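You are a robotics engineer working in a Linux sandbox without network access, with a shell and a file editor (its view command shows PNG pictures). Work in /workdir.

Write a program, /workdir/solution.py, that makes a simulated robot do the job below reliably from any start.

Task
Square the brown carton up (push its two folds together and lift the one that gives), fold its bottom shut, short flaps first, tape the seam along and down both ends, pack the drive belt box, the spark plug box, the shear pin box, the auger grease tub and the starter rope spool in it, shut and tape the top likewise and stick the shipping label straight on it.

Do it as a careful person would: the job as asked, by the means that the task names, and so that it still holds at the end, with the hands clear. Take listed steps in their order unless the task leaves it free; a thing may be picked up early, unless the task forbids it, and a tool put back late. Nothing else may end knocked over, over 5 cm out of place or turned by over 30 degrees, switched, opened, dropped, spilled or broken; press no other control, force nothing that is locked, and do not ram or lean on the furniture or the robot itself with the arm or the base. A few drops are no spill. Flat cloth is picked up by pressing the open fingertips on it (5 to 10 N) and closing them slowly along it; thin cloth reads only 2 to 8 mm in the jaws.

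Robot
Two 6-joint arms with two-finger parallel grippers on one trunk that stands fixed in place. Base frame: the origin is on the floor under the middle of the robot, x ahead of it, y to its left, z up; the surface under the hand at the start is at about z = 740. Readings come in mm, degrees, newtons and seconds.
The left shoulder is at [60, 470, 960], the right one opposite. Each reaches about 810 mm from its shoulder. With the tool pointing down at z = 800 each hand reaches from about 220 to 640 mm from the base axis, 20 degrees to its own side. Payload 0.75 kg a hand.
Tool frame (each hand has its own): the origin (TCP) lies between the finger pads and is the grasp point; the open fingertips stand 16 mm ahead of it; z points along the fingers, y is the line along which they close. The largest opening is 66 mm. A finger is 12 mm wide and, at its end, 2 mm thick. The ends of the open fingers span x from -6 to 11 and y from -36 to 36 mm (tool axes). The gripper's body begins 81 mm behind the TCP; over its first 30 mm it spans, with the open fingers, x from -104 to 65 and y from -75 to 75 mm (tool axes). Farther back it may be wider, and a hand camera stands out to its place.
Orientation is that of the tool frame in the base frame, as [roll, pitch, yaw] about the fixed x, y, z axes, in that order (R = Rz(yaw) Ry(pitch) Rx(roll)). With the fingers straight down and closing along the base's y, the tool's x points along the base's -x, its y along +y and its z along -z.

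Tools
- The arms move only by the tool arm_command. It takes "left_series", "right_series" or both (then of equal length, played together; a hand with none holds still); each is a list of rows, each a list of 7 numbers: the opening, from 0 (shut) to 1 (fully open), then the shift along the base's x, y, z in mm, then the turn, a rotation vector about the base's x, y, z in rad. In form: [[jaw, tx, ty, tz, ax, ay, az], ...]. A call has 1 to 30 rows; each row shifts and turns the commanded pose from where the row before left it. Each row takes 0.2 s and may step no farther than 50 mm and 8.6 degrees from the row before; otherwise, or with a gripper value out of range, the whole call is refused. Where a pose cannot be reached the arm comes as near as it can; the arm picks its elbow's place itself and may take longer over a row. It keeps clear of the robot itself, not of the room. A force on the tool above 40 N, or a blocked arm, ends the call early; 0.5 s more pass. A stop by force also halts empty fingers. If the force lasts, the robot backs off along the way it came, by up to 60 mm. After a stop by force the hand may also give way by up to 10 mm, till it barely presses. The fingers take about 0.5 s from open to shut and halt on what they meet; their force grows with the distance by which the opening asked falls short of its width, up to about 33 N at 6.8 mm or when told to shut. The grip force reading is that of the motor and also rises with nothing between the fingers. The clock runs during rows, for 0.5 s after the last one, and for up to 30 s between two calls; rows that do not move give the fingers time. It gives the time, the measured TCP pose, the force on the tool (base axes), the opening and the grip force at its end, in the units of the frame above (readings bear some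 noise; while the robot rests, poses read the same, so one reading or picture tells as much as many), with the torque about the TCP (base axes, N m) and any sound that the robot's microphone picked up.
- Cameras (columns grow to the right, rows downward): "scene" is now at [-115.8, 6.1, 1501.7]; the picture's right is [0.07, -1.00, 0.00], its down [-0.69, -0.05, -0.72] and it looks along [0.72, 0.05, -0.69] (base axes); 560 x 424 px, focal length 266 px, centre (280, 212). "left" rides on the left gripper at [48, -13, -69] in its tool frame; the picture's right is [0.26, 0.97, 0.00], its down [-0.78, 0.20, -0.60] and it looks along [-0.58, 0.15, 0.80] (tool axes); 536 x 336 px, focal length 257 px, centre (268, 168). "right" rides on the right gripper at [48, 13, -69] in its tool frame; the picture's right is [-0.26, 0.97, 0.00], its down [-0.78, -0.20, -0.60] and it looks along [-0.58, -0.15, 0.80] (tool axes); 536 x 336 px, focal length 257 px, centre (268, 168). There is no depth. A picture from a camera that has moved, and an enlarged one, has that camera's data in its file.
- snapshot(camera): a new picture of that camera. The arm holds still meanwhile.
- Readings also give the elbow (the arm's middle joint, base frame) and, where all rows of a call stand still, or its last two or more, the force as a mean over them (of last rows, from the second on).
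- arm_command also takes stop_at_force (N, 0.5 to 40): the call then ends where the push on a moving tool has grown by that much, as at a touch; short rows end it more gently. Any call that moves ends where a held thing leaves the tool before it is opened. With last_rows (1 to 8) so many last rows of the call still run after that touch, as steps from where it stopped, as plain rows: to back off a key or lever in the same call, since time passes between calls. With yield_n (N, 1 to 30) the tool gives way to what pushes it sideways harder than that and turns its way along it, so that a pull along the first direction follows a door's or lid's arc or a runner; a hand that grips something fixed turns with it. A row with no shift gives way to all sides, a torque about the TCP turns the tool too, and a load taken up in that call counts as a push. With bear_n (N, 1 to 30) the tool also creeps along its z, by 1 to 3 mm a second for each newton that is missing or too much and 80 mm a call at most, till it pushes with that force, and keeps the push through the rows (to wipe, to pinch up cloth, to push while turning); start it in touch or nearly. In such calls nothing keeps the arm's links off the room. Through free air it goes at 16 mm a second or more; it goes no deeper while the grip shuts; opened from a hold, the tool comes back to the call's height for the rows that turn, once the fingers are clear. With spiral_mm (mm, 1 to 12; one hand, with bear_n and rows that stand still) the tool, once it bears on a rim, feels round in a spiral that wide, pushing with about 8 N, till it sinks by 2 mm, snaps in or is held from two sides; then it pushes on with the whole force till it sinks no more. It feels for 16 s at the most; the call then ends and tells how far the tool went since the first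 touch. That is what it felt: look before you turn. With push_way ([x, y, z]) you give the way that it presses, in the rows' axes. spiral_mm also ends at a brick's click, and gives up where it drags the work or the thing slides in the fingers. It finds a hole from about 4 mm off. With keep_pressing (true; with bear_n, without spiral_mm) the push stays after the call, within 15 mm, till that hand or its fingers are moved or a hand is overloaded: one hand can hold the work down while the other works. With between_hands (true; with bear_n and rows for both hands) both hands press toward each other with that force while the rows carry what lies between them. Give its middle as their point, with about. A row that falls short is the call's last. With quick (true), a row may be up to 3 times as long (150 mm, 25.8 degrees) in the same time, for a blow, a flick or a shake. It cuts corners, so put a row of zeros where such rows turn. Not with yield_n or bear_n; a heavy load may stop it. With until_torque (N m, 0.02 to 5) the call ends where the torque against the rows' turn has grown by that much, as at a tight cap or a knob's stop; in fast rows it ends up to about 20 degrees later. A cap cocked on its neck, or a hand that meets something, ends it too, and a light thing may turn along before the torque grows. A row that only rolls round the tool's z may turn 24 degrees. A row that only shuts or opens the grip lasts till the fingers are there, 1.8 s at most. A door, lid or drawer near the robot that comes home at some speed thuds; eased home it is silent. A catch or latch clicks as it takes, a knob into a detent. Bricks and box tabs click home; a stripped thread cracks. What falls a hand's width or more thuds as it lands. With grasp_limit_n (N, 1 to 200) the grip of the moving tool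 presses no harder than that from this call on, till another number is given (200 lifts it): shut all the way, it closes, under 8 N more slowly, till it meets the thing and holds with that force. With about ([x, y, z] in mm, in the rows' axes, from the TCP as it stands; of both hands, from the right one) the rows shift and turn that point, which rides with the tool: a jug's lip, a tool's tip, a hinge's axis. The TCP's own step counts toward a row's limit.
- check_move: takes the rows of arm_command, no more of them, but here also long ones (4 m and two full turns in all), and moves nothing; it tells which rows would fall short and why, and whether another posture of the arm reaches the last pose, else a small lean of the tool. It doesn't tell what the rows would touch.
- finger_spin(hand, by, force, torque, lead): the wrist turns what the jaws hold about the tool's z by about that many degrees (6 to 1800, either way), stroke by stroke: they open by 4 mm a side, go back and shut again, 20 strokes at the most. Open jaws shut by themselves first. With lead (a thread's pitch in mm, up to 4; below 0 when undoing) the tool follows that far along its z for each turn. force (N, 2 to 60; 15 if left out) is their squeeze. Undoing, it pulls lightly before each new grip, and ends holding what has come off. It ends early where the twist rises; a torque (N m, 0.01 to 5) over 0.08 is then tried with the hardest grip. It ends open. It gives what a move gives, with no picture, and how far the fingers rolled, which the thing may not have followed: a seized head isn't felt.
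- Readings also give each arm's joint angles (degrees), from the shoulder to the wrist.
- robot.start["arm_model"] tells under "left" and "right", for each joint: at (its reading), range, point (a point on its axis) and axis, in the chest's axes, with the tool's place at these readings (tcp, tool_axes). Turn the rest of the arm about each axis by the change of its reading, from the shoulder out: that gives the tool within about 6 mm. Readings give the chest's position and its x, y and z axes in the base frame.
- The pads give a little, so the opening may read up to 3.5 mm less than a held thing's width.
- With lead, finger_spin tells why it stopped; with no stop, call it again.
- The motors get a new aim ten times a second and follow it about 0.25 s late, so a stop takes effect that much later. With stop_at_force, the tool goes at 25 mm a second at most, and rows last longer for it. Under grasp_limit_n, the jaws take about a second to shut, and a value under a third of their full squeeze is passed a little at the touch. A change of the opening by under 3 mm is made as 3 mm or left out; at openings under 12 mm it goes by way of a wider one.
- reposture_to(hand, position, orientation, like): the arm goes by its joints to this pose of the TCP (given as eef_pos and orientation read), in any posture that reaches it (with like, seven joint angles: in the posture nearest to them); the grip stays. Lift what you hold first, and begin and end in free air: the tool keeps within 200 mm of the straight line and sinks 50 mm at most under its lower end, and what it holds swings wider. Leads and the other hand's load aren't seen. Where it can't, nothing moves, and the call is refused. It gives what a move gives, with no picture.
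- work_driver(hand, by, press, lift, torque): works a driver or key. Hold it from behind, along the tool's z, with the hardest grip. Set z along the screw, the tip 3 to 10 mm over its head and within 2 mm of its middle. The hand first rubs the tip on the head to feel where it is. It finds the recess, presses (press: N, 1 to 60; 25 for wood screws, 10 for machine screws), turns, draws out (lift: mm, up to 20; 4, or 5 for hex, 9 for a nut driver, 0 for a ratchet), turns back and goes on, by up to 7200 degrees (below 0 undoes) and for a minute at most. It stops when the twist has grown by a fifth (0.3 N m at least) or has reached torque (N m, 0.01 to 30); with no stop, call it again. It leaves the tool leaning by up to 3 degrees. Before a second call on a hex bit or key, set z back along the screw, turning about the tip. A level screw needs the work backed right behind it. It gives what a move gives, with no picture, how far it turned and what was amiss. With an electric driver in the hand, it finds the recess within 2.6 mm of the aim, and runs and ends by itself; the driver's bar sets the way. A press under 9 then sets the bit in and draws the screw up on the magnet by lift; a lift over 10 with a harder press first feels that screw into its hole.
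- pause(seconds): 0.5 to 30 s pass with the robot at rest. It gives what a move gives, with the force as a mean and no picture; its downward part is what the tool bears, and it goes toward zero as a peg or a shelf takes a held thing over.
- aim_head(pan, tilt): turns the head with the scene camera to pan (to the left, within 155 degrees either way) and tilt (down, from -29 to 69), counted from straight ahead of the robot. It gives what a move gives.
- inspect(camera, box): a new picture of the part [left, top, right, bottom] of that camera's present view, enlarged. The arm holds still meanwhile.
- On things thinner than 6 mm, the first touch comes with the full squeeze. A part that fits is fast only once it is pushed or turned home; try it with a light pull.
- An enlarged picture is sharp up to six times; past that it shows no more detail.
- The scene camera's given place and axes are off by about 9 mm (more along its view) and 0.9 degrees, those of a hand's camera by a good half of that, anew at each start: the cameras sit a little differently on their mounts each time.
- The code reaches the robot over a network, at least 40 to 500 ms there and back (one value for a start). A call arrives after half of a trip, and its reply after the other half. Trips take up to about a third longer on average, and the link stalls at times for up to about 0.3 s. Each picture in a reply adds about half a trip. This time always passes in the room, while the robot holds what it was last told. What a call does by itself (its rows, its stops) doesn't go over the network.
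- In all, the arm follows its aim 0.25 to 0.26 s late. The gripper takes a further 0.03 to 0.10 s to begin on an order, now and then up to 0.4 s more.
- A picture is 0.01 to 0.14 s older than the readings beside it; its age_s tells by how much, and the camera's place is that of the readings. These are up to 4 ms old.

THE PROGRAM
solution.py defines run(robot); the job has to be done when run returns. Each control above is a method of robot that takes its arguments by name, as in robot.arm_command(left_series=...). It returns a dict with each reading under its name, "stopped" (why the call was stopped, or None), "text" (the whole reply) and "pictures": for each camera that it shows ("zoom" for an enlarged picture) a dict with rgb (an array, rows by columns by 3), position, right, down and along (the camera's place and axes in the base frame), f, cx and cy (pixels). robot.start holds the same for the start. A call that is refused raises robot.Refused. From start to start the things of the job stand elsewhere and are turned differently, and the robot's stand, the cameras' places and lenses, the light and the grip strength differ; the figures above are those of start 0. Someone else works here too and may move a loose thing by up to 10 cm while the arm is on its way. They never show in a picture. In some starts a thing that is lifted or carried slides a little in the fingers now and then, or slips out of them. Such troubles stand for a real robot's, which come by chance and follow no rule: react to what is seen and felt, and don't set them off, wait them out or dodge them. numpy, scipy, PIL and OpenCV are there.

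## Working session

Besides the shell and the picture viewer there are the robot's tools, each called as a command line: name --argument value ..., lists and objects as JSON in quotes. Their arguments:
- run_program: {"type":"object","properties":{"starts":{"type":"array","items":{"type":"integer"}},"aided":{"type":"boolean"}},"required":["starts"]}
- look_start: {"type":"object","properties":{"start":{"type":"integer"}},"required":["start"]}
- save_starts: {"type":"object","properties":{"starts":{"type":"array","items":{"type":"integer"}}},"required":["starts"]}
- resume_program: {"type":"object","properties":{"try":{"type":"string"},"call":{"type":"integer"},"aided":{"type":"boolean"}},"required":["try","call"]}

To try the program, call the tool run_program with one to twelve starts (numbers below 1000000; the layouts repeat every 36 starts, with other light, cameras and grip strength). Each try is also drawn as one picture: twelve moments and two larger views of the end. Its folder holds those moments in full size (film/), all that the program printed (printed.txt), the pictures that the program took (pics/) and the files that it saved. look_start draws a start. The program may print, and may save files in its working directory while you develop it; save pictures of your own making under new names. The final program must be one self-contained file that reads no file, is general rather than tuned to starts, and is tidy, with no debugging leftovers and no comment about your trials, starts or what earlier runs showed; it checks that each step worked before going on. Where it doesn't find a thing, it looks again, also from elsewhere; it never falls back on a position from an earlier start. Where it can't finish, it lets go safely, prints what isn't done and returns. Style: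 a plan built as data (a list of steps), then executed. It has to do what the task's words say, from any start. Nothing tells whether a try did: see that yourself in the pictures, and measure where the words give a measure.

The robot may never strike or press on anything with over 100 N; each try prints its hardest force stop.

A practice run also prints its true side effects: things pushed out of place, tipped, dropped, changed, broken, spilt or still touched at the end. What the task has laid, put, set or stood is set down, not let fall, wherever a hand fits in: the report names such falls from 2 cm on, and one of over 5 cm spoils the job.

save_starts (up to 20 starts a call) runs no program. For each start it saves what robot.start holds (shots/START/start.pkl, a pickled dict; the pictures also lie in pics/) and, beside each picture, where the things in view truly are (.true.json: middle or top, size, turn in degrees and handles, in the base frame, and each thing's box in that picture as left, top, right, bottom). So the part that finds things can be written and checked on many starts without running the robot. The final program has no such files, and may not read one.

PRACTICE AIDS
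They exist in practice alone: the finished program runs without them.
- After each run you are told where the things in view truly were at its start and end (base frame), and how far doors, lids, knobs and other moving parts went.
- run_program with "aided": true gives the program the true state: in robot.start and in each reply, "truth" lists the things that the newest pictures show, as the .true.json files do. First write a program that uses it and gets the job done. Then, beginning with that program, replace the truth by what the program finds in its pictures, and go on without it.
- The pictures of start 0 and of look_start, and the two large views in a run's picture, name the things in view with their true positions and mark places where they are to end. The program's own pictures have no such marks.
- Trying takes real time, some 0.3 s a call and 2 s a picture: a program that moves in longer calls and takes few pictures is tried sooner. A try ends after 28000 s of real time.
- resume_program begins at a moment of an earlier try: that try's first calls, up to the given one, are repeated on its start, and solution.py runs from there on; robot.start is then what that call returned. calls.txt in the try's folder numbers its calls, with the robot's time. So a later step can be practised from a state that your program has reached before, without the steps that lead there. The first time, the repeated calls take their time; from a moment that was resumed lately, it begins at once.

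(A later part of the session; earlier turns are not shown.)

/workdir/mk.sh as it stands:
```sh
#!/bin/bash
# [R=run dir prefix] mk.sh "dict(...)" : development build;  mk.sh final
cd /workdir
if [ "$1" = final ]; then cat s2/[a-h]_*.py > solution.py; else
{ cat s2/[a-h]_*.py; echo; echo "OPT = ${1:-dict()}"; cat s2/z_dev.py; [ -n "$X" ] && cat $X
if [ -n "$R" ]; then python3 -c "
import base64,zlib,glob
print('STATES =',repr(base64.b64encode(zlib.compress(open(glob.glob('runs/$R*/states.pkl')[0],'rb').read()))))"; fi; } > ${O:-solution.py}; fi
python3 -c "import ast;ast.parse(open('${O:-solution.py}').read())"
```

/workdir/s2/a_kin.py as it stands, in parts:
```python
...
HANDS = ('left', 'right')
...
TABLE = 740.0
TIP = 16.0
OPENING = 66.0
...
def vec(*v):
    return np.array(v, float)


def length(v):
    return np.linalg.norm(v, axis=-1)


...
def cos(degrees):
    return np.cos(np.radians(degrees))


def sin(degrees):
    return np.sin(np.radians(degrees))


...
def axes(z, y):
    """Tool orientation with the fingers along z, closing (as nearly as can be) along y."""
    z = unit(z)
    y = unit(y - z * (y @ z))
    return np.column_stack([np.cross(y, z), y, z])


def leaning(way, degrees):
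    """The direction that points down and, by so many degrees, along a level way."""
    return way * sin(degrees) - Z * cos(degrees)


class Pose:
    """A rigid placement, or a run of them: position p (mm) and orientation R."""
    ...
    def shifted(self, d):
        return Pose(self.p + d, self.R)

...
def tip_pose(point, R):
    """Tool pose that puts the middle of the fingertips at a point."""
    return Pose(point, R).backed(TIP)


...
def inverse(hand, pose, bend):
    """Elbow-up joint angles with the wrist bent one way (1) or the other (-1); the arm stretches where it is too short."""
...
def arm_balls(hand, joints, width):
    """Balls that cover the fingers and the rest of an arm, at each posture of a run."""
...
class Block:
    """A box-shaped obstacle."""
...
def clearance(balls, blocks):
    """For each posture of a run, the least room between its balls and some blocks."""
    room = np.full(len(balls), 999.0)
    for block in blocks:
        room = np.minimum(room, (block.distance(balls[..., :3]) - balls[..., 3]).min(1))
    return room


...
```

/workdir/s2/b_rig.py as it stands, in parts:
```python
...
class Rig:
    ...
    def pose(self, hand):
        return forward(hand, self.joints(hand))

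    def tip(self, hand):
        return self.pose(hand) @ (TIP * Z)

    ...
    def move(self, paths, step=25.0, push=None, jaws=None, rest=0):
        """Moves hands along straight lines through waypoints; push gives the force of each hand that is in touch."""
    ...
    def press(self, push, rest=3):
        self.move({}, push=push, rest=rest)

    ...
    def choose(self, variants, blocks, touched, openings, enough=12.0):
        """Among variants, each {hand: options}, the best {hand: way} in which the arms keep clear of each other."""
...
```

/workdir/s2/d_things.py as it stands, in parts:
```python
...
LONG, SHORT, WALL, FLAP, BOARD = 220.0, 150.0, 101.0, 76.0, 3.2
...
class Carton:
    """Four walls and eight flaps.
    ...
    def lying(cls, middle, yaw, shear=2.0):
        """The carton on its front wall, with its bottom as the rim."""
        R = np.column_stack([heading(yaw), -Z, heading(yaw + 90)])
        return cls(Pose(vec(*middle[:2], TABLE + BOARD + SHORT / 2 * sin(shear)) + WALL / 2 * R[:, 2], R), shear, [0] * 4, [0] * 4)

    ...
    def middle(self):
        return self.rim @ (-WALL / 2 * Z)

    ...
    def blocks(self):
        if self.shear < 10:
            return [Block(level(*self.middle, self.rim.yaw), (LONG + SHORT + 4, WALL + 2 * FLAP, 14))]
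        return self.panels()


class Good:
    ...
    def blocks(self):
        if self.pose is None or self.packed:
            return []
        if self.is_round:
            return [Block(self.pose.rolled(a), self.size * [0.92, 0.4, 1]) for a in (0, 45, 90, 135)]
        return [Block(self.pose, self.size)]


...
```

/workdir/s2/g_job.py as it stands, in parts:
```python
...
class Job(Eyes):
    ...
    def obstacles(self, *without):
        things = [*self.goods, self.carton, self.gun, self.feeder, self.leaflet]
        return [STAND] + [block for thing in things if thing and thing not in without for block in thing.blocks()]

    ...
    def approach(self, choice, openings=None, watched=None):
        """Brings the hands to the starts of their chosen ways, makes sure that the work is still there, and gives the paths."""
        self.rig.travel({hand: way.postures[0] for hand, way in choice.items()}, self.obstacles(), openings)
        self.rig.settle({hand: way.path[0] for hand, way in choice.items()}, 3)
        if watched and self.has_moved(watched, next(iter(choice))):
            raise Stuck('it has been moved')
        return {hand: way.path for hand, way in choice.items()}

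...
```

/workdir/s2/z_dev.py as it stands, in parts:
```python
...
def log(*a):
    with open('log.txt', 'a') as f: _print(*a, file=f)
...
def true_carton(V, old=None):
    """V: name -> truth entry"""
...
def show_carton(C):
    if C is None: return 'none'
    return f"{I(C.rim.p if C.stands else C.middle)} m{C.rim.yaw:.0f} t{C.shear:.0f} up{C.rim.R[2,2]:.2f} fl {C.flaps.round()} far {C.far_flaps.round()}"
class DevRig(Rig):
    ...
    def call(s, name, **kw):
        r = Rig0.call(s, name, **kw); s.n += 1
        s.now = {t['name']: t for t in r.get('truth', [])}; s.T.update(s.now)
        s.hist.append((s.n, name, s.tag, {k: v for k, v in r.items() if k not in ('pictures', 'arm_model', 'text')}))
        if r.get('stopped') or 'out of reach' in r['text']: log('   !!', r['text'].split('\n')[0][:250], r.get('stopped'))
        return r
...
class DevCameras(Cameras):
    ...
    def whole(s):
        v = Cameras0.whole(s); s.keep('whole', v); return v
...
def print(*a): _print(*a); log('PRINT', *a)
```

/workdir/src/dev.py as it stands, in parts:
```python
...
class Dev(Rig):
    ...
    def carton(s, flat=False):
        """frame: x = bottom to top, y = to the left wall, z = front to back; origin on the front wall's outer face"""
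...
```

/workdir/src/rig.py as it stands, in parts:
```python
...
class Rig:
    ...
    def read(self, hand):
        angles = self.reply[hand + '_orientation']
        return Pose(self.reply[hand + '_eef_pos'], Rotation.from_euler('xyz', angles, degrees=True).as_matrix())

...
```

```bash
cd /workdir; cut -c1-230 runs/080_start22/log.txt | sed 's/far.*//' 
```

```text
resumed 252.7 252.7
  #152 |l 312 7 1009 e 1 0 0 F -3 6 -2 w0 |r 400 -82 1009 e 1 1 0 F -5 -4 -2 w0 || 355 -38 917 m134 t86 up1.00 fl [ 40. -14.  40. -15.] 
    key (60, 58, 15)
  #153 |l 310 8 948 e 0 0 1 F 0 -1 4 w0 |r 400 -85 949 e 0 -1 2 F -1 1 3 w0 || 350 -31 917 m135 t85 up1.00 fl [ 61. -14.  52. -15.] 
    key (100, 55, 15)
  #154 |l 317 3 911 e 2 1 2 F 0 0 5 w0 |r 396 -80 910 e 2 -2 1 F 2 0 6 w0 || 352 -32 917 m135 t87 up1.00 fl [ 95. -14.  97. -15.] 
    key (120, 55, 8)
  #155 |l 313 5 892 e 1 -1 2 F -3 7 1 w0 |r 395 -79 890 e -2 2 0 F 1 1 5 w0 || 351 -32 917 m135 t87 up1.00 fl [114. -14. 121. -15.] 
    key (140, 55, 0)
  #156 |l 304 13 873 e 0 0 -1 F -2 6 2 w0 |r 401 -86 871 e -4 3 -3 F 0 2 4 w0 || 351 -33 917 m135 t87 up1.00 fl [135. -14. 143.  nan] 
    after hold 351 -33 917 m135 t87 up1.00 fl [135. -14. 145.  nan] 
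    key (100, 50, 10)
  #158 |l 309 7 908 e -3 1 -1 F 3 -6 1 w0 |r 403 -84 915 e 6 -3 5 F -1 -1 -2 w0 || 351 -32 917 m135 t87 up1.00 fl [ 98. -14.  90. -15.] 
    key (40, 100, 15)
  #159 |l 317 -3 993 e -1 -2 0 F -1 1 -2 w0 |r 391 -75 990 e 0 0 -3 F -6 -6 -2 w0 || 351 -33 917 m135 t87 up1.00 fl [ 73. -14.  78. -15.] 
   carton 351 -33 917 m135 t87 up1.00 fl [ 73. -14.  78. -15.] 
  #160 |l 308 12 1007 e 1 0 -2 F 4 -8 2 w0 |r 395 -77 1009 e -1 0 0 F -7 -6 -3 w0 || 351 -33 917 m135 t87 up1.00 fl [ 73. -14.  78. -15.] 
    key (60, 58, 15)
  #161 |l 305 13 946 e -1 1 -1 F 0 -1 2 w0 |r 398 -80 946 e 1 -1 -1 F 1 2 2 w0 || 351 -33 917 m135 t87 up1.00 fl [ 73. -14.  78. -15.] 
    key (100, 55, 15)
  #162 |l 312 8 911 e 1 0 2 F -1 -2 3 w0 |r 391 -72 910 e 0 1 1 F 1 0 4 w0 || 351 -33 917 m135 t87 up1.00 fl [ 96. -14.  96. -15.] 
    key (120, 55, 8)
  #163 |l 310 9 893 e 2 -1 3 F -3 7 2 w0 |r 393 -75 892 e -1 1 1 F 1 1 4 w0 || 351 -33 917 m135 t87 up1.00 fl [115. -14. 116. -15.] 
    key (140, 55, 0)
  #164 |l 301 17 874 e 0 -1 0 F -2 4 1 w0 |r 399 -81 873 e -3 3 -1 F 0 3 5 w0 || 351 -33 917 m135 t87 up1.00 fl [139.  nan 137. -15.] 
    after hold 351 -33 917 m135 t87 up1.00 fl [140. -14. 140.  nan] 
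    key (100, 50, 10)
  #166 |l 305 13 910 e -3 2 0 F 3 -7 1 w0 |r 400 -78 916 e 6 -2 6 F 0 0 -4 w0 || 350 -32 917 m135 t87 up1.00 fl [ 98. -14.  90. -15.] 
    key (40, 100, 15)
  #167 |l 314 4 993 e 0 0 0 F 0 -1 -2 w0 |r 388 -70 991 e 0 0 -2 F -6 -7 -3 w0 || 350 -32 917 m135 t87 up1.00 fl [ 85. -14.  82. -15.] 
   carton 350 -32 917 m135 t87 up1.00 fl [ 85. -14.  82. -15.] 
  #168 |l 306 12 1007 e 0 0 -2 F 4 -7 1 w0 |r 393 -77 1008 e -1 0 -1 F -6 -6 -2 w0 || 350 -32 917 m135 t87 up1.00 fl [ 85. -14.  82. -15.] 
    key (60, 58, 15)
  #169 |l 304 14 946 e 0 1 0 F 0 -1 2 w0 |r 396 -78 946 e 0 -1 -1 F 1 0 2 w0 || 350 -32 917 m135 t87 up1.00 fl [ 85. -14.  82. -15.] 
    key (100, 55, 15)
  #170 |l 309 7 909 e -1 0 0 F 0 -1 4 w0 |r 390 -72 910 e 0 0 1 F 2 0 4 w0 || 350 -32 917 m135 t87 up1.00 fl [ 97. -14.  96. -15.] 
    key (120, 55, 8)
  #171 |l 308 10 893 e 1 -1 3 F -5 5 0 w0 |r 393 -74 891 e -1 1 1 F 2 0 4 w0 || 350 -32 917 m135 t87 up1.00 fl [115. -14. 117. -15.] 
    key (140, 55, 0)
  #172 |l 302 18 874 e 2 -1 0 F -2 5 1 w0 |r 398 -79 873 e -3 3 -1 F 0 2 4 w0 || 351 -32 917 m135 t87 up1.00 fl [138.  nan 136. -15.] 
    after hold 351 -32 917 m135 t87 up1.00 fl [138.  nan 137. -15.] 
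    key (100, 50, 10)
  #174 |l 305 14 908 e -2 2 -2 F 4 -7 2 w0 |r 398 -78 913 e 4 -2 3 F -1 0 -2 w0 || 351 -32 917 m135 t87 up1.00 fl [100. -14.  93. -15.] 
    key (120, 55, 8)
  #175 |l 307 9 892 e 0 -2 2 F -3 6 2 w0 |r 393 -76 889 e -1 -1 -1 F 1 1 5 w0 || 351 -32 917 m135 t87 up1.00 fl [116. -14. 119. -15.] 
    key (140, 55, 0)
  #176 |l 300 18 874 e 1 0 0 F -2 6 0 w0 |r 397 -80 873 e -4 3 -1 F 0 1 4 w0 || 351 -32 917 m135 t87 up1.00 fl [139.  nan 136. -15.] 
    key (100, 50, 10)
  #177 |l 305 13 908 e -2 2 -2 F 4 -7 0 w0 |r 398 -78 911 e 5 -3 2 F -1 -1 -2 w0 || 351 -31 917 m135 t87 up1.00 fl [100. -14.  96. -15.] 
    key (120, 55, 8)
  #178 |l 308 10 892 e 0 -1 2 F -4 6 2 w0 |r 393 -75 888 e -1 0 -2 F 2 0 4 w0 || 351 -32 917 m135 t87 up1.00 fl [116. -14. 120. -15.] 
    key (140, 55, 0)
  #179 |l 302 18 874 e 2 -1 0 F -2 5 0 w0 |r 398 -80 873 e -3 2 -1 F -1 2 3 w0 || 351 -31 917 m135 t87 up1.00 fl [138. -14. 136.  nan] 
    key (100, 50, 10)
  #180 |l 305 14 909 e -2 2 -1 F 4 -6 1 w0 |r 397 -77 912 e 4 -2 2 F 0 -1 -3 w0 || 351 -30 917 m135 t87 up1.00 fl [ 99. -14.  95. -15.] 
    key (40, 100, 15)
  #181 |l 312 4 992 e -1 -1 -1 F 0 -1 -3 w0 |r 387 -69 991 e 0 0 -2 F -6 -6 -2 w0 || 351 -30 917 m135 t87 up1.00 fl [ 85. -14.  82. -15.] 
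   carton 351 -30 917 m135 t87 up1.00 fl [ 85. -14.  82. -15.] 
  #182 |l 306 14 1008 e 0 0 -1 F 4 -7 2 w0 |r 395 -75 1007 e -1 0 -2 F -6 -6 -2 w0 
    key (60, 58, 15)
  #183 |l 305 15 945 e 0 0 -1 F 1 -1 1 w0 |r 397 -76 947 e 0 -1 1 F 1 1 1 w0 || 351 -30 917 m135 t87 up1.00 fl [ 85. -14.  82. -15.] 
    key (100, 55, 15)
  #184 |l 310 10 910 e 0 0 2 F 0 0 2 w0 |r 391 -70 910 e 0 0 1 F 2 1 4 w0 || 351 -30 917 m135 t87 up1.00 fl [ 96. -14.  96. -15.] 
    key (120, 55, 8)
  #185 |l 308 11 892 e 1 -1 2 F -4 7 1 w0 |r 393 -73 890 e -1 0 0 F -1 -1 3 w0 || 351 -30 917 m135 t87 up1.00 fl [116. -14. 118. -15.] 
    key (150, 55, 0)
  #186 |l 297 24 869 e 2 -1 1 F -1 6 1 w0 |r 404 -82 868 e -3 4 0 F 0 2 3 w0 || 351 -30 917 m135 t87 up1.00 fl [147.  nan 146. -15.] 
    after hold 351 -30 917 m135 t87 up1.00 fl [147.  nan 146. -15.] 
    key (100, 50, 10)
  #188 |l 304 15 907 e -3 3 -3 F 2 -6 1 w0 |r 399 -76 914 e 4 -3 4 F 1 -1 -2 w0 || 350 -30 917 m135 t87 up1.00 fl [101. -14.  97. -15.] 
    key (40, 100, 15)
  #189 |l 313 3 993 e -1 -3 0 F -1 0 -3 w0 |r 387 -68 989 e 0 -1 -4 F -7 -7 -2 w0 || 350 -30 917 m136 t87 up1.00 fl [ 87. -14.  85. -15.] 
   carton 350 -30 917 m136 t87 up1.00 fl [ 87. -14.  85. -15.] 
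  #191 |l 449 70 1006 e 2 1 0 F -10 6 -3 w0 
  #193 |r 252 -128 1006 e -2 0 0 F 1 3 0 w0 || 350 -30 917 m136 t87 up1.00 fl [ 87. -14.  85. -15.] 
    key (-33, 60, 45)
  #194 |l 427 51 963 e -1 1 -2 F 10 -6 1 w0 |r 273 -109 966 e 2 0 1 F -1 -4 0 w0 
    key (0, 55, 45)
  #195 |l 410 30 971 e 4 3 0 F 11 -5 -1 w0 |r 294 -86 970 e -1 0 -2 F -4 -5 0 w0 || 351 -28 917 m135 t87 up1.00 fl [87. -3. 85. -4.] 
    key (10, 55, 45)
  #196 |l 401 22 972 e 2 2 1 F 12 -4 2 w0 |r 301 -80 971 e 0 0 0 F -5 -6 0 w0 || 352 -28 917 m135 t88 up1.00 fl [87.  6. 86.  8.] 
    key (20, 55, 45)
  #197 |l 395 14 973 e 2 1 3 F 12 -3 2 w0 |r 308 -73 971 e 1 0 1 F -5 -6 2 w0 || 351 -28 917 m135 t88 up1.00 fl [87. 17. 86. 18.] 
    key (28, 55, 45)
  #198 |l 390 10 968 e 2 1 2 F 12 -2 2 w0 |r 312 -67 968 e -1 0 2 F -6 -8 2 w0 || 351 -28 917 m135 t89 up1.00 fl [87. 24. 86. 25.] 
    after hold 351 -28 917 m135 t89 up1.00 fl [87. 25. 86. 26.] 
    key (-33, 60, 45)
  #200 |l 419 44 960 e -9 -7 -5 F -8 6 -2 w0 |r 272 -112 964 e 0 -2 -1 F 3 4 -1 w0 || 346 -31 917 m137 t88 up1.00 fl [87.  7. 85.  7.] 
    key (-33, 108, 45)
  #201 |l 446 67 1006 e 0 -2 1 F -9 6 -2 w0 |r 254 -126 1006 e 0 2 0 F 1 0 -4 w0 || 346 -31 917 m137 t88 up1.00 fl [87.  7. 85.  7.] 
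   carton 346 -31 917 m137 t88 up1.00 fl [87.  7. 85.  7.] 
end #201 t359 real 135
```

```bash
cd /workdir; cat > x_sq.py <<'E'
def shear_now(job):
    job.rig.call('snapshot', camera='scene') if 0 else 0
    V = job.rig.now
    return {k[13:]: t['now'] for k, t in V.items() if k.endswith('wall')}
def trial(self, lean_left, lean_right, lift, forces, zl=0):
    rig, u, shear = self.rig, self.carton.rim.R[:, 0], 2
    backed_fold = vec(*self.carton.middle[:2], TABLE) + (LONG + SHORT * cos(shear)) / 2 * u
    def backing(point, lean): return tip_pose(point, axes(leaning(-u, lean), u))
    def hooking(point, lean):
        R = axes(leaning(u, lean), u)
        return tip_pose(point + OPENING / 2 * R[:, 1], R)
    beside = {'left': backing(backed_fold + 11 * u, lean_left), 'right': hooking(backed_fold - (LONG + SHORT * cos(shear) + 16) * u, lean_right)}
    choice = rig.choose([{h: [(0, [p.shifted(45 * Z), p])] for h, p in beside.items()}], self.obstacles(self.carton), self.carton.blocks(), {'left': 0, 'right': OPENING}, 12)
    self.approach(choice, {'left': 0, 'right': OPENING})
    self.cameras.whole()
    rig.move(beside, step=12)
    rig.press(dict.fromkeys(HANDS, -4 * Z), 2)
    if zl: rig.move({'left': rig.pose('left').shifted(zl * Z)}, rest=2)
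    rig.move({'right': rig.pose('right').shifted(7.5 * Z)}, rest=2)
    rig.move({'right': rig.pose('right').shifted(25 * u)}, step=6, push={'right': 8 * u, 'left': -3 * Z * (zl == 0) - 8 * u})
    hook = rig.pose('right') @ vec(0, -OPENING / 2, TIP); back = rig.tip('left')
    def lifted(angle): return hooking(hook + SHORT * (u * (cos(shear) - cos(angle)) + Z * (sin(angle) - sin(shear))), lean_right)
    for f in forces:
        rig.move({'right': lifted(lift)}, step=8, push={'left': -3 * Z * (zl == 0) - f * u, 'right': f * u}, rest=5)
        t = shear_now(self); log('     force', f, t, 'span %.1f' % length(rig.tip('left') - rig.pose('right') @ vec(0, -OPENING / 2, TIP)))
        if t and min(min(v, 180 - v) for v in t.values()) > 6: break
    rig.move({'right': lifted(2)}, step=8, push={'left': -3 * Z * (zl == 0), 'right': 2 * u})
    rig.move({'right': [rig.pose('right').shifted(-15 * u), rig.pose('right').shifted(-15 * u + 45 * Z)], 'left': [rig.pose('left').shifted(5 * Z), rig.pose('left').shifted(10 * u + 45 * Z)]})
    self.cameras.whole(); C = true_carton(rig.now); log('   now', show_carton(C)); self.carton = Carton.lying(C.middle, C.rim.yaw)
def experiment(job):
    F = (10, 14, 18, 22, 26)
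    trial(job, 25, 20, 11, F)
    trial(job, 10, 20, 11, F)
    trial(job, 25, 8, 11, F)
    trial(job, 10, 8, 11, F)
E
R=079_start12 X=x_sq.py ./mk.sh "dict(until='square the carton up')"
```

```text
(no output)
```

resume_program --try "079_start12" --call 152 --aided true

```text
start 12: the program ran to its end; ended at 260 s after 49 calls; force stops 0; side effects: none; picture: runs/081_start12/film.png
truly, at the start (base frame, mm): drive belt box middle [614.0, 325.0, 753.0], turned 156.0 degrees; brown carton inside top [532.0, -55.0, 818.0], turned 173.0 degrees; spark plug box middle [325.0, 185.0, 752.0], turned 154.0 degrees; shear pin box middle [417.0, 109.0, 754.0], turned -95.0 degrees; auger grease tub middle [420.0, 404.0, 758.0], turned 136.0 degrees; starter rope spool middle [387.0, 259.0, 755.0], turned 101.0 degrees; shipping label middle [565.0, -325.0, 815.0], turned -90.0 degrees; brown carton back wall middle [377.0, -80.0, 751.0], turned to 178.0 degrees (shut 90.0, open 0.0); brown carton back top flap middle [366.0, -168.0, 751.0], turned to 0.0 degrees (shut 90.0, open 0.0); brown carton back bottom flap middle [389.0, 8.0, 751.0], turned to 0.0 degrees (shut 90.0, open 0.0); brown carton front bottom flap middle [538.0, -11.0, 742.0], turned to 0.0 degrees (shut 90.0, open 0.0); brown carton front top flap middle [514.0, -187.0, 742.0], turned to 0.0 degrees (shut 90.0, open 0.0); brown carton left wall middle [561.0, -104.0, 748.0], turned to 2.0 degrees (shut 90.0, open 0.0); brown carton left bottom flap middle [572.0, -20.0, 748.0], turned to 0.0 degrees (shut 90.0, open 0.0); brown carton left top flap middle [550.0, -188.0, 748.0], turned to 0.0 degrees (shut 90.0, open 0.0)
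truly, at the end (base frame, mm): drive belt box middle [429.0, 543.0, 753.0], turned -169.0 degrees; brown carton inside top [334.0, 163.0, 818.0], turned -89.0 degrees; spark plug box middle [592.0, 543.0, 752.0], turned -172.0 degrees; shear pin box middle [531.0, 453.0, 754.0], turned -3.0 degrees; auger grease tub middle [420.0, 404.0, 758.0], turned 136.0 degrees; starter rope spool middle [290.0, 544.0, 755.0], turned 157.0 degrees; shipping label middle [565.0, -325.0, 815.0], turned -90.0 degrees; brown carton left wall middle [378.0, 200.0, 748.0], turned to 2.0 degrees (shut 90.0, open 0.0); brown carton back wall middle [382.0, 15.0, 751.0], turned to 178.0 degrees (shut 90.0, open 0.0); brown carton left bottom flap middle [293.0, 198.0, 748.0], turned to 0.1 degrees (shut 90.0, open 0.0); brown carton left top flap middle [463.0, 201.0, 748.0], turned to 0.1 degrees (shut 90.0, open 0.0); brown carton back bottom flap middle [294.0, 13.0, 751.0], turned to 0.3 degrees (shut 90.0, open 0.0); brown carton back top flap middle [471.0, 17.0, 751.0], turned to -0.3 degrees (shut 90.0, open 0.0); brown carton front bottom flap middle [290.0, 162.0, 742.0], turned to 0.2 degrees (shut 90.0, open 0.0); label feeder middle [591.0, -325.0, 777.0], turned -90.0 degrees; red tape gun middle [424.0, -466.0, 769.0], turned 10.0 degrees
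truly, parts that move: brown carton back wall turns from 90 (shut) to 0 (open) degrees: 178 at the start, 167.7 to 178 on the way, 178 at the end; brown carton back top flap turns from 90 (shut) to 0 (open) degrees: 0 at the start, -0.4 to 0.5 on the way, -0.3 at the end; brown carton back bottom flap turns from 90 (shut) to 0 (open) degrees: 0 at the start, 0 to 0.6 on the way, 0.3 at the end; brown carton front bottom flap turns from 90 (shut) to 0 (open) degrees: 0 at the start, 0 to 0.7 on the way, 0.2 at the end; brown carton front top flap turns from 90 (shut) to 0 (open) degrees: 0 at the start, 0 to 0.3 on the way, 0.2 at the end; brown carton left wall turns from 90 (shut) to 0 (open) degrees: 2 at the start, 2 to 12.3 on the way, 2 at the end; brown carton left bottom flap turns from 90 (shut) to 0 (open) degrees: 0 at the start, 0 to 0.1 on the way, 0.1 at the end; brown carton left top flap turns from 90 (shut) to 0 (open) degrees: 0 at the start, 0 to 0.1 on the way, 0.1 at the end
```

```bash
cd /workdir; cut -c1-230 runs/081_start12/log.txt | sed 's/ up-*0.*//' 
```

```text
resumed 195.9 195.9
  #139 |l 369 244 786 e 0 0 1 F 0 0 2 w0 |r 369 -123 797 e 0 -1 1 F -5 -3 2 w66 || 369 48 747 m90 t2
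  #141 |l 370 244 742 e 1 0 1 F -4 2 1 w0 |r 368 -122 753 e -1 0 2 F -5 -6 16 w66 
  #142 |l 371 244 741 e 1 0 -1 F 5 -1 9 w0 |r 368 -122 753 e 0 0 0 F -2 -3 22 w66 
  #143 |r 369 -121 757 e 1 1 -3 F -1 0 -3 w66 
  #144 |r 371 -99 758 e 2 -4 1 F -6 -17 8 w66 |l 369 241 742 e 0 -3 0 F -1 8 0 w0 || 371 53 747 m90 t2
  #145 |r 372 -97 781 e 1 0 0 F 0 -10 -3 w66 |l 370 242 742 e 0 -2 1 F 1 10 1 w0 || 373 55 758 m90 t2
     force 10 {'left wall': 2.0, 'back wall': 178.0} span 370.8
  #146 |r 375 -96 783 e 4 1 2 F 1 -12 -2 w66 |l 370 243 742 e 0 -1 1 F 0 14 -1 w0 || 374 56 759 m91 t2
     force 14 {'left wall': 2.0, 'back wall': 178.0} span 370.4
  #147 |r 375 -95 784 e 4 2 3 F 1 -17 -3 w66 |l 370 243 743 e 1 -1 1 F 0 18 0 w0 || 374 57 760 m91 t2
     force 18 {'left wall': 2.0, 'back wall': 178.0} span 369.9
  #148 |r 376 -94 785 e 5 2 4 F 0 -20 0 w66 |l 371 242 743 e 1 -2 1 F 0 21 1 w0 || 375 57 760 m91 t12
     force 22 {'left wall': 12.3, 'back wall': 167.7} span 368.9
  #149 |r 370 -98 758 e -1 1 0 F 1 1 2 w66 |l 370 243 741 e 0 -1 -1 F 1 -1 12 w0 || 372 56 747 m90 t2
  #150 |r 372 -113 803 e 1 1 0 F -1 -1 -3 w66 |l 368 253 783 e -2 0 -4 F 5 -2 -4 w0 || 368 67 764 m90 t2
   now 368 68 765 m90 t2
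  #152 |l 370 262 787 e 0 -2 2 F 0 0 -4 w0 |r 366 -103 794 e -1 -1 -2 F -3 -4 2 w66 || 371 74 759 m90 t2
  #154 |l 370 265 741 e 0 2 1 F -2 0 8 w0 |r 367 -102 753 e 0 0 2 F -2 -3 2 w66 || 372 74 747 m90 t2
  #155 |l 370 265 740 e 0 0 0 F -1 0 16 w0 |r 368 -102 753 e 1 0 0 F 2 3 13 w65 
  #156 |r 368 -102 761 e 0 0 1 F 0 0 -2 w66 
  #157 |r 370 -79 762 e 2 -3 1 F -6 -15 6 w66 |l 372 261 742 e 2 -4 2 F 0 8 0 w0 || 375 73 747 m90 t2
  #158 |r 371 -77 784 e 0 -1 -1 F 0 -10 -2 w66 |l 373 262 743 e 3 -4 2 F 0 10 1 w0 || 376 74 758 m90 t2
     force 10 {'left wall': 2.0, 'back wall': 178.0} span 371.4
  #159 |r 372 -76 786 e 2 0 1 F 0 -15 -4 w66 |l 374 262 743 e 4 -3 3 F -1 14 0 w0 || 376 75 759 m91 t2
     force 14 {'left wall': 2.0, 'back wall': 178.0} span 371.0
  #160 |r 372 -76 787 e 2 1 1 F 1 -17 -2 w66 |l 375 262 743 e 5 -3 3 F 1 18 -3 w0 || 377 75 759 m91 t2
     force 18 {'left wall': 2.1, 'back wall': 178.0} span 370.9
  #161 |r 373 -75 788 e 3 2 3 F 0 -22 0 w66 |l 375 262 744 e 5 -3 3 F -1 24 -3 w0 || 377 76 760 m91 t12
     force 22 {'left wall': 12.0, 'back wall': 168.0} span 369.5
  #162 |r 369 -79 761 e -1 1 -1 F 1 2 2 w66 |l 371 264 740 e 1 -1 0 F 4 -2 10 w0 || 375 76 747 m90 t2
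  #163 |r 369 -94 807 e 0 -1 0 F 0 0 -3 w66 |l 370 274 783 e -1 -1 -3 F 4 -3 -4 w0 
   now 375 76 747 m90 t2
  #165 |l 374 271 787 e 1 0 2 F 0 -1 2 w0 |r 375 -93 788 e -1 0 -2 F -4 -4 1 w66 
  #167 |l 373 272 741 e 0 0 1 F -6 2 7 w0 |r 375 -93 745 e -1 -1 1 F 0 -3 6 w66 || 375 76 748 m90 t2
  #168 |l 373 272 741 e 0 0 0 F -2 -1 12 w0 |r 375 -94 745 e 0 0 0 F 0 -1 13 w66 || 375 75 748 m90 t2
  #169 |r 376 -92 754 e 1 2 1 F 0 1 -3 w66 || 375 76 747 m90 t2
  #170 |r 379 -69 755 e 4 -3 1 F -6 -16 6 w66 |l 373 269 742 e 0 -3 1 F -2 9 0 w0 || 377 81 747 m91 t2
  #171 |r 382 -67 779 e 2 0 1 F 0 -9 -3 w66 |l 373 269 742 e 0 -3 1 F -1 9 0 w0 || 379 83 759 m91 t2
     force 10 {'left wall': 2.0, 'back wall': 178.0} span 370.7
  #172 |r 383 -65 781 e 4 2 2 F 3 -8 -1 w66 |l 375 270 743 e 2 -2 1 F 0 11 0 w0 || 381 85 760 m91 t12
     force 14 {'left wall': 11.5, 'back wall': 168.5} span 369.2
  #173 |r 379 -70 753 e 0 -1 -2 F 1 1 1 w66 |l 374 271 741 e 1 -1 0 F 2 -2 10 w0 || 379 84 747 m91 t2
  #174 |r 381 -85 798 e 2 0 0 F 0 0 -2 w66 |l 373 281 783 e -1 0 -3 F 4 -2 -4 w0 || 379 83 747 m91 t2
   now 379 83 747 m91 t2
  #176 |l 377 278 786 e 0 -1 1 F -2 1 -1 w0 
  #177 |r 379 -88 788 e -2 -2 -2 F 2 1 2 w66 
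  #179 |l 377 279 741 e 0 1 1 F 2 0 5 w0 |r 379 -85 746 e -1 1 1 F -2 -3 6 w66 || 379 83 748 m91 t2
  #180 |l 377 280 741 e 0 0 0 F 1 -3 8 w0 |r 380 -85 746 e 0 0 0 F 2 1 14 w66 
  #181 |r 380 -84 753 e 1 1 0 F 0 -1 -4 w66 || 379 83 747 m91 t2
  #182 |r 383 -62 754 e 3 -3 1 F -6 -16 6 w66 |l 379 277 742 e 2 -2 1 F -1 8 0 w0 || 382 89 747 m91 t2
  #183 |r 384 -60 777 e 1 -1 -1 F 0 -10 -3 w66 |l 379 278 742 e 2 -2 1 F 0 10 -4 w0 || 383 90 758 m91 t2
     force 10 {'left wall': 2.0, 'back wall': 178.0} span 371.5
  #184 |r 385 -59 779 e 2 0 1 F 2 -10 -2 w66 |l 380 278 743 e 3 -2 2 F 0 11 -3 w0 || 384 91 759 m91 t10
     force 14 {'left wall': 9.7, 'back wall': 170.3} span 370.7
  #185 |r 381 -62 752 e -2 0 -2 F 0 0 2 w66 |l 375 280 741 e -2 0 0 F 0 -3 12 w0 || 381 91 747 m92 t2
  #186 |r 382 -77 797 e 1 0 0 F 0 0 -4 w66 |l 375 290 785 e 0 0 -1 F 4 -2 -4 w0 || 381 90 747 m91 t2
   now 381 90 747 m91 t2
end #187 t260 real 79
```

```bash
cd /workdir; cat x_probe.py; cut -c1-250 runs/079_start22/probe.txt | head -60
```

```text
run0 = run
def run(robot):
    job = TrueJob(robot); r = job.rig; P = r.pose('left'); out = []
    for x in (270, 250, 235, 220, 205):
        for name, R, z in (('cx', axes(-Z, -X), 750), ('cy', axes(-Z, Y), 750), ('low', axes(leaning(-Y, 60), X), 790)):
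            G = tip_pose(vec(x, 100, z), R); w = rotvec(G.R @ P.R.T)
            try: t = robot.check_move(left_series=[[0.8, *(G.p + 150 * Z - P.p), *w], [0.8, 0, 0, -150, 0, 0, 0]])['text']
            except Exception as e: t = repr(e)
            out.append(f'{x} {name} {t[:300]}')
    open('probe.txt', 'w').write('\n'.join(out))
    run0(robot)
270 cx every row is in reach
270 cy every row is in reach
270 low every row is in reach
250 cx every row is in reach
250 cy every row is in reach
250 low left hand would fall short: row 2 (row 2: the arm would meet the robot's body; short by 9.0 mm and 0.0 degrees; no clear posture reaches the last pose from here; it does with the tool turned by [0.0, 7.0, -13.0] degrees about the base axes)
235 cx left hand would fall short: row 2 (row 2: the arm would meet the robot's body; short by 30.0 mm and 0.0 degrees; no clear posture reaches the last pose from here; it does with the tool turned by [-11.0, 11.0, 0.0] degrees about the base axes)
235 cy every row is in reach
235 low left hand would fall short: row 2 (row 2: the arm would meet the robot's body; short by 32.0 mm and 0.0 degrees; no clear posture reaches the last pose from here; it does with the tool turned by [0.0, 7.0, -13.0] degrees about the base axes)
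220 cx left hand would fall short: row 2 (row 2: the arm would meet the robot's body; short by 62.0 mm and 0.0 degrees; no clear posture reaches the last pose from here; it does with the tool turned by [0.0, 30.0, 1.0] degrees about the base axes)
220 cy every row is in reach
220 low left hand would fall short: row 2 (row 2: the arm would meet the robot's body; short by 41.0 mm and 0.0 degrees; no clear posture reaches the last pose from here; it does with the tool turned by [0.0, 15.0, -26.0] degrees about the base axes)
205 cx left hand would fall short: row 2 (row 2: the arm would meet the robot's body; short by 81.0 mm and 0.0 degrees; no clear posture reaches the last pose from here)
205 cy left hand would fall short: row 2 (row 2: the arm would meet the robot's body; short by 20.0 mm and 0.0 degrees; no clear posture reaches the last pose from here; it does with the tool turned by [-11.0, 11.0, 0.0] degrees about the base axes)
205 low left hand would fall short: row 2 (row 2: the arm would meet the robot's body; short by 47.0 mm and 0.0 degrees; no clear posture reaches the last pose from here)
```

```bash
cd /workdir; export OMP_NUM_THREADS=1; cat > /tmp/t.py <<'E'
exec(open('s2/a_kin.py').read())
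short={('low',250):9,('cx',235):30,('low',235):32,('cx',220):62,('low',220):41,('cx',205):81,('cy',205):20,('low',205):47}
for edge,top in ((177,833),(187,842),(192,846),(197,850)):
  S=Block(Pose([edge-300,0,740]),(600,1600,2*(top-740))); print(edge,top)
  for name, R, z in (('cx', axes(-Z, -X), 750), ('cy', axes(-Z, Y), 750), ('low', axes(leaning(-Y, 60), X), 790)):
    o=[]
    for x in (270, 250, 235, 220, 205):
        s=short.get((name,x),0)
        G = tip_pose(vec(x, 100, z+s), R); q=inverse('left',G,1)
        f,b=arm_balls('left',q,53)
        o.append('%d%s: f%.0f b%.0f'%(x,'*' if s else '',clearance(f,[S])[0],clearance(b,[S])[0]))
    print('  ',name,o)
E
python3 /tmp/t.py
```

```text
177 833
   cx ['270: f33 b27', '250: f13 b15', '235*: f6 b44', '220*: f6 b72', '205*: f-1 b84']
   cy ['270: f62 b30', '250: f42 b11', '235: f27 b1', '220: f12 b-1', '205*: f-3 b19']
   low ['270: f33 b18', '250*: f13 b2', '235*: f-1 b22', '220*: f-1 b26', '205*: f-1 b14']
187 842
   cx ['270: f23 b13', '250: f3 b5', '235*: f-5 b35', '220*: f-4 b60', '205*: f-10 b73']
   cy ['270: f52 b18', '250: f32 b-2', '235: f17 b-10', '220: f2 b-10', '205*: f-13 b10']
   low ['270: f23 b8', '250*: f3 b-10', '235*: f-10 b10', '220*: f-10 b17', '205*: f-10 b2']
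192 846
   cx ['270: f18 b7', '250: f-2 b1', '235*: f-9 b31', '220*: f-9 b54', '205*: f-14 b68']
   cy ['270: f47 b12', '250: f27 b-8', '235: f12 b-14', '220: f-3 b-14', '205*: f-18 b6']
   low ['270: f18 b3', '250*: f-2 b-14', '235*: f-14 b4', '220*: f-15 b12', '205*: f-14 b-3']
197 850
   cx ['270: f13 b1', '250: f-7 b-3', '235*: f-13 b27', '220*: f-14 b48', '205*: f-18 b63']
   cy ['270: f42 b7', '250: f22 b-13', '235: f7 b-18', '220: f-8 b-18', '205*: f-23 b2']
   low ['270: f13 b-2', '250*: f-7 b-18', '235*: f-18 b-0', '220*: f-20 b7', '205*: f-18 b-8']
```

```bash
cd /workdir; for s in 18 3; do echo ---- $s; cut -c1-200 runs/079_start$s/log.txt | sed -n '/make room/,/draw the flat/p' | sed 's/ ||.*//' | grep -B9 -A14 -E "PRINT" | head -60; done
```

```text
---- 18
  #93 |l 290 544 750 e 0 -1 0 F 1 0 3 w42 
  #94 |l 290 544 749 e -1 0 0 F 1 1 2 w58 
  #95 |l 290 545 809 e 0 0 -1 F 0 0 -3 w58 
  #96 |l 357 445 1025 e 1 1 0 F 0 0 -2 w58 
  #99 |l 233 55 826 e 0 1 0 F -2 5 2 w66
  #102 |l 236 55 786 e 0 -1 1 F -5 3 2 w66 
  #103 |l 216 45 757 e 0 0 -1 F 1 -1 1 w66 
  #104 |l 215 44 757 e 0 -1 0 F 3 0 9 w48 
  #105 |l 215 45 756 e 0 1 -1 F 2 -1 5 w66 
PRINT Trouble as I make room for the carton: the jaws have missed the shear pin box.
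  #106 |l 244 61 826 e 1 0 2 F -1 0 -3 w66 
  #107 |l 355 443 1023 e -1 -1 -1 F 5 -1 1 w66
   carton 442 -85 746 m98 t2 up0.00 fl [nan nan -0.  0.] far [nan nan nan nan]    expected 442 -85 746 m98 t2 up0
   good shear pin box 218 47 754 -> 217 42 754 yaw -10
  #110 |l 231 51 827 e 1 2 2 F -3 4 0 w66
  #111 |l 230 48 825 e 0 -1 0 F -4 5 1 w66 
  #114 |l 231 52 783 e -2 2 -1 F 0 0 2 w66
  #115 |l 233 51 781 e 0 1 -2 F 0 -1 -2 w66 
  #116 |l 234 50 785 e 1 -1 1 F 2 -5 -4 w66 
  #117 |l 216 40 758 e 1 0 2 F 1 -1 2 w66 
  #118 |l 215 39 758 e -1 -1 0 F 0 2 6 w45 
  #119 |l 216 41 808 e 1 0 -2 F 0 0 -5 w44 
  #120 |l 421 430 814 e -1 0 1 F -6 1 0 w44
  #121 |l 423 430 769 e 1 0 1 F -6 1 0 w44 
---- 3
  #79 |l 356 443 1023 e 0 -1 -1 F 6 -1 1 w52 
   good shear pin box 560 545 755 -> 558 538 754 yaw 0
  #82 |l 319 227 825 e 2 3 1 F 1 -1 2 w56
  #83 |l 315 223 823 e -2 -1 -1 F 1 0 2 w56 
  #86 |l 316 223 785 e -1 -1 1 F 1 -2 2 w56
  #87 |l 317 224 750 e 0 0 1 F 1 -1 1 w56 
  #88 |l 316 225 748 e -1 0 -2 F 2 0 12 w25 
   !! clock: 118.1 stopped in row 4 (left hand): the held thing left the tool; the commanded pose is now the measured one
  #89 |l 319 224 805 e 2 0 1 F 0 1 0 w0 
PRINT Trouble as I make room for the carton: a move ended early: stopped in row 4 (left hand): the held thing left the tool; the commanded pose is now the measured one.
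  #90 |l 316 223 883 e -2 0 -2 F 0 1 -3 w0 
  #91 |l 358 443 1023 e 2 -1 -1 F 1 0 -3 w0
   carton 398 -63 747 m102 t2 up0.00 fl [nan nan nan  0.] far [nan nan nan nan]    expected 398 -63 746 m102 t2 up
  #94 |l 317 221 826 e -2 2 2 F 2 -1 2 w56
  #95 |l 319 218 823 e 0 -1 -1 F -3 3 2 w56 
  #98 |l 319 219 785 e 0 0 1 F 1 -2 1 w56 
  #99 |l 318 219 749 e -1 0 0 F 0 0 3 w56 
  #100 |l 318 219 748 e 0 0 0 F 2 0 10 w25 
  #101 |l 320 219 804 e 1 0 0 F -1 0 -4 w25 
  #102 |l 305 543 811 e 0 -2 1 F 4 1 -2 w25
  #103 |l 303 545 809 e -2 0 -1 F 1 0 2 w25 
  #104 |l 305 545 810 e 0 0 0 F -4 -2 -1 w25 
  #105 |l 306 545 766 e 1 0 1 F 2 1 1 w25 
  #106 |l 304 545 749 e -1 0 -1 F 1 0 1 w25 
```

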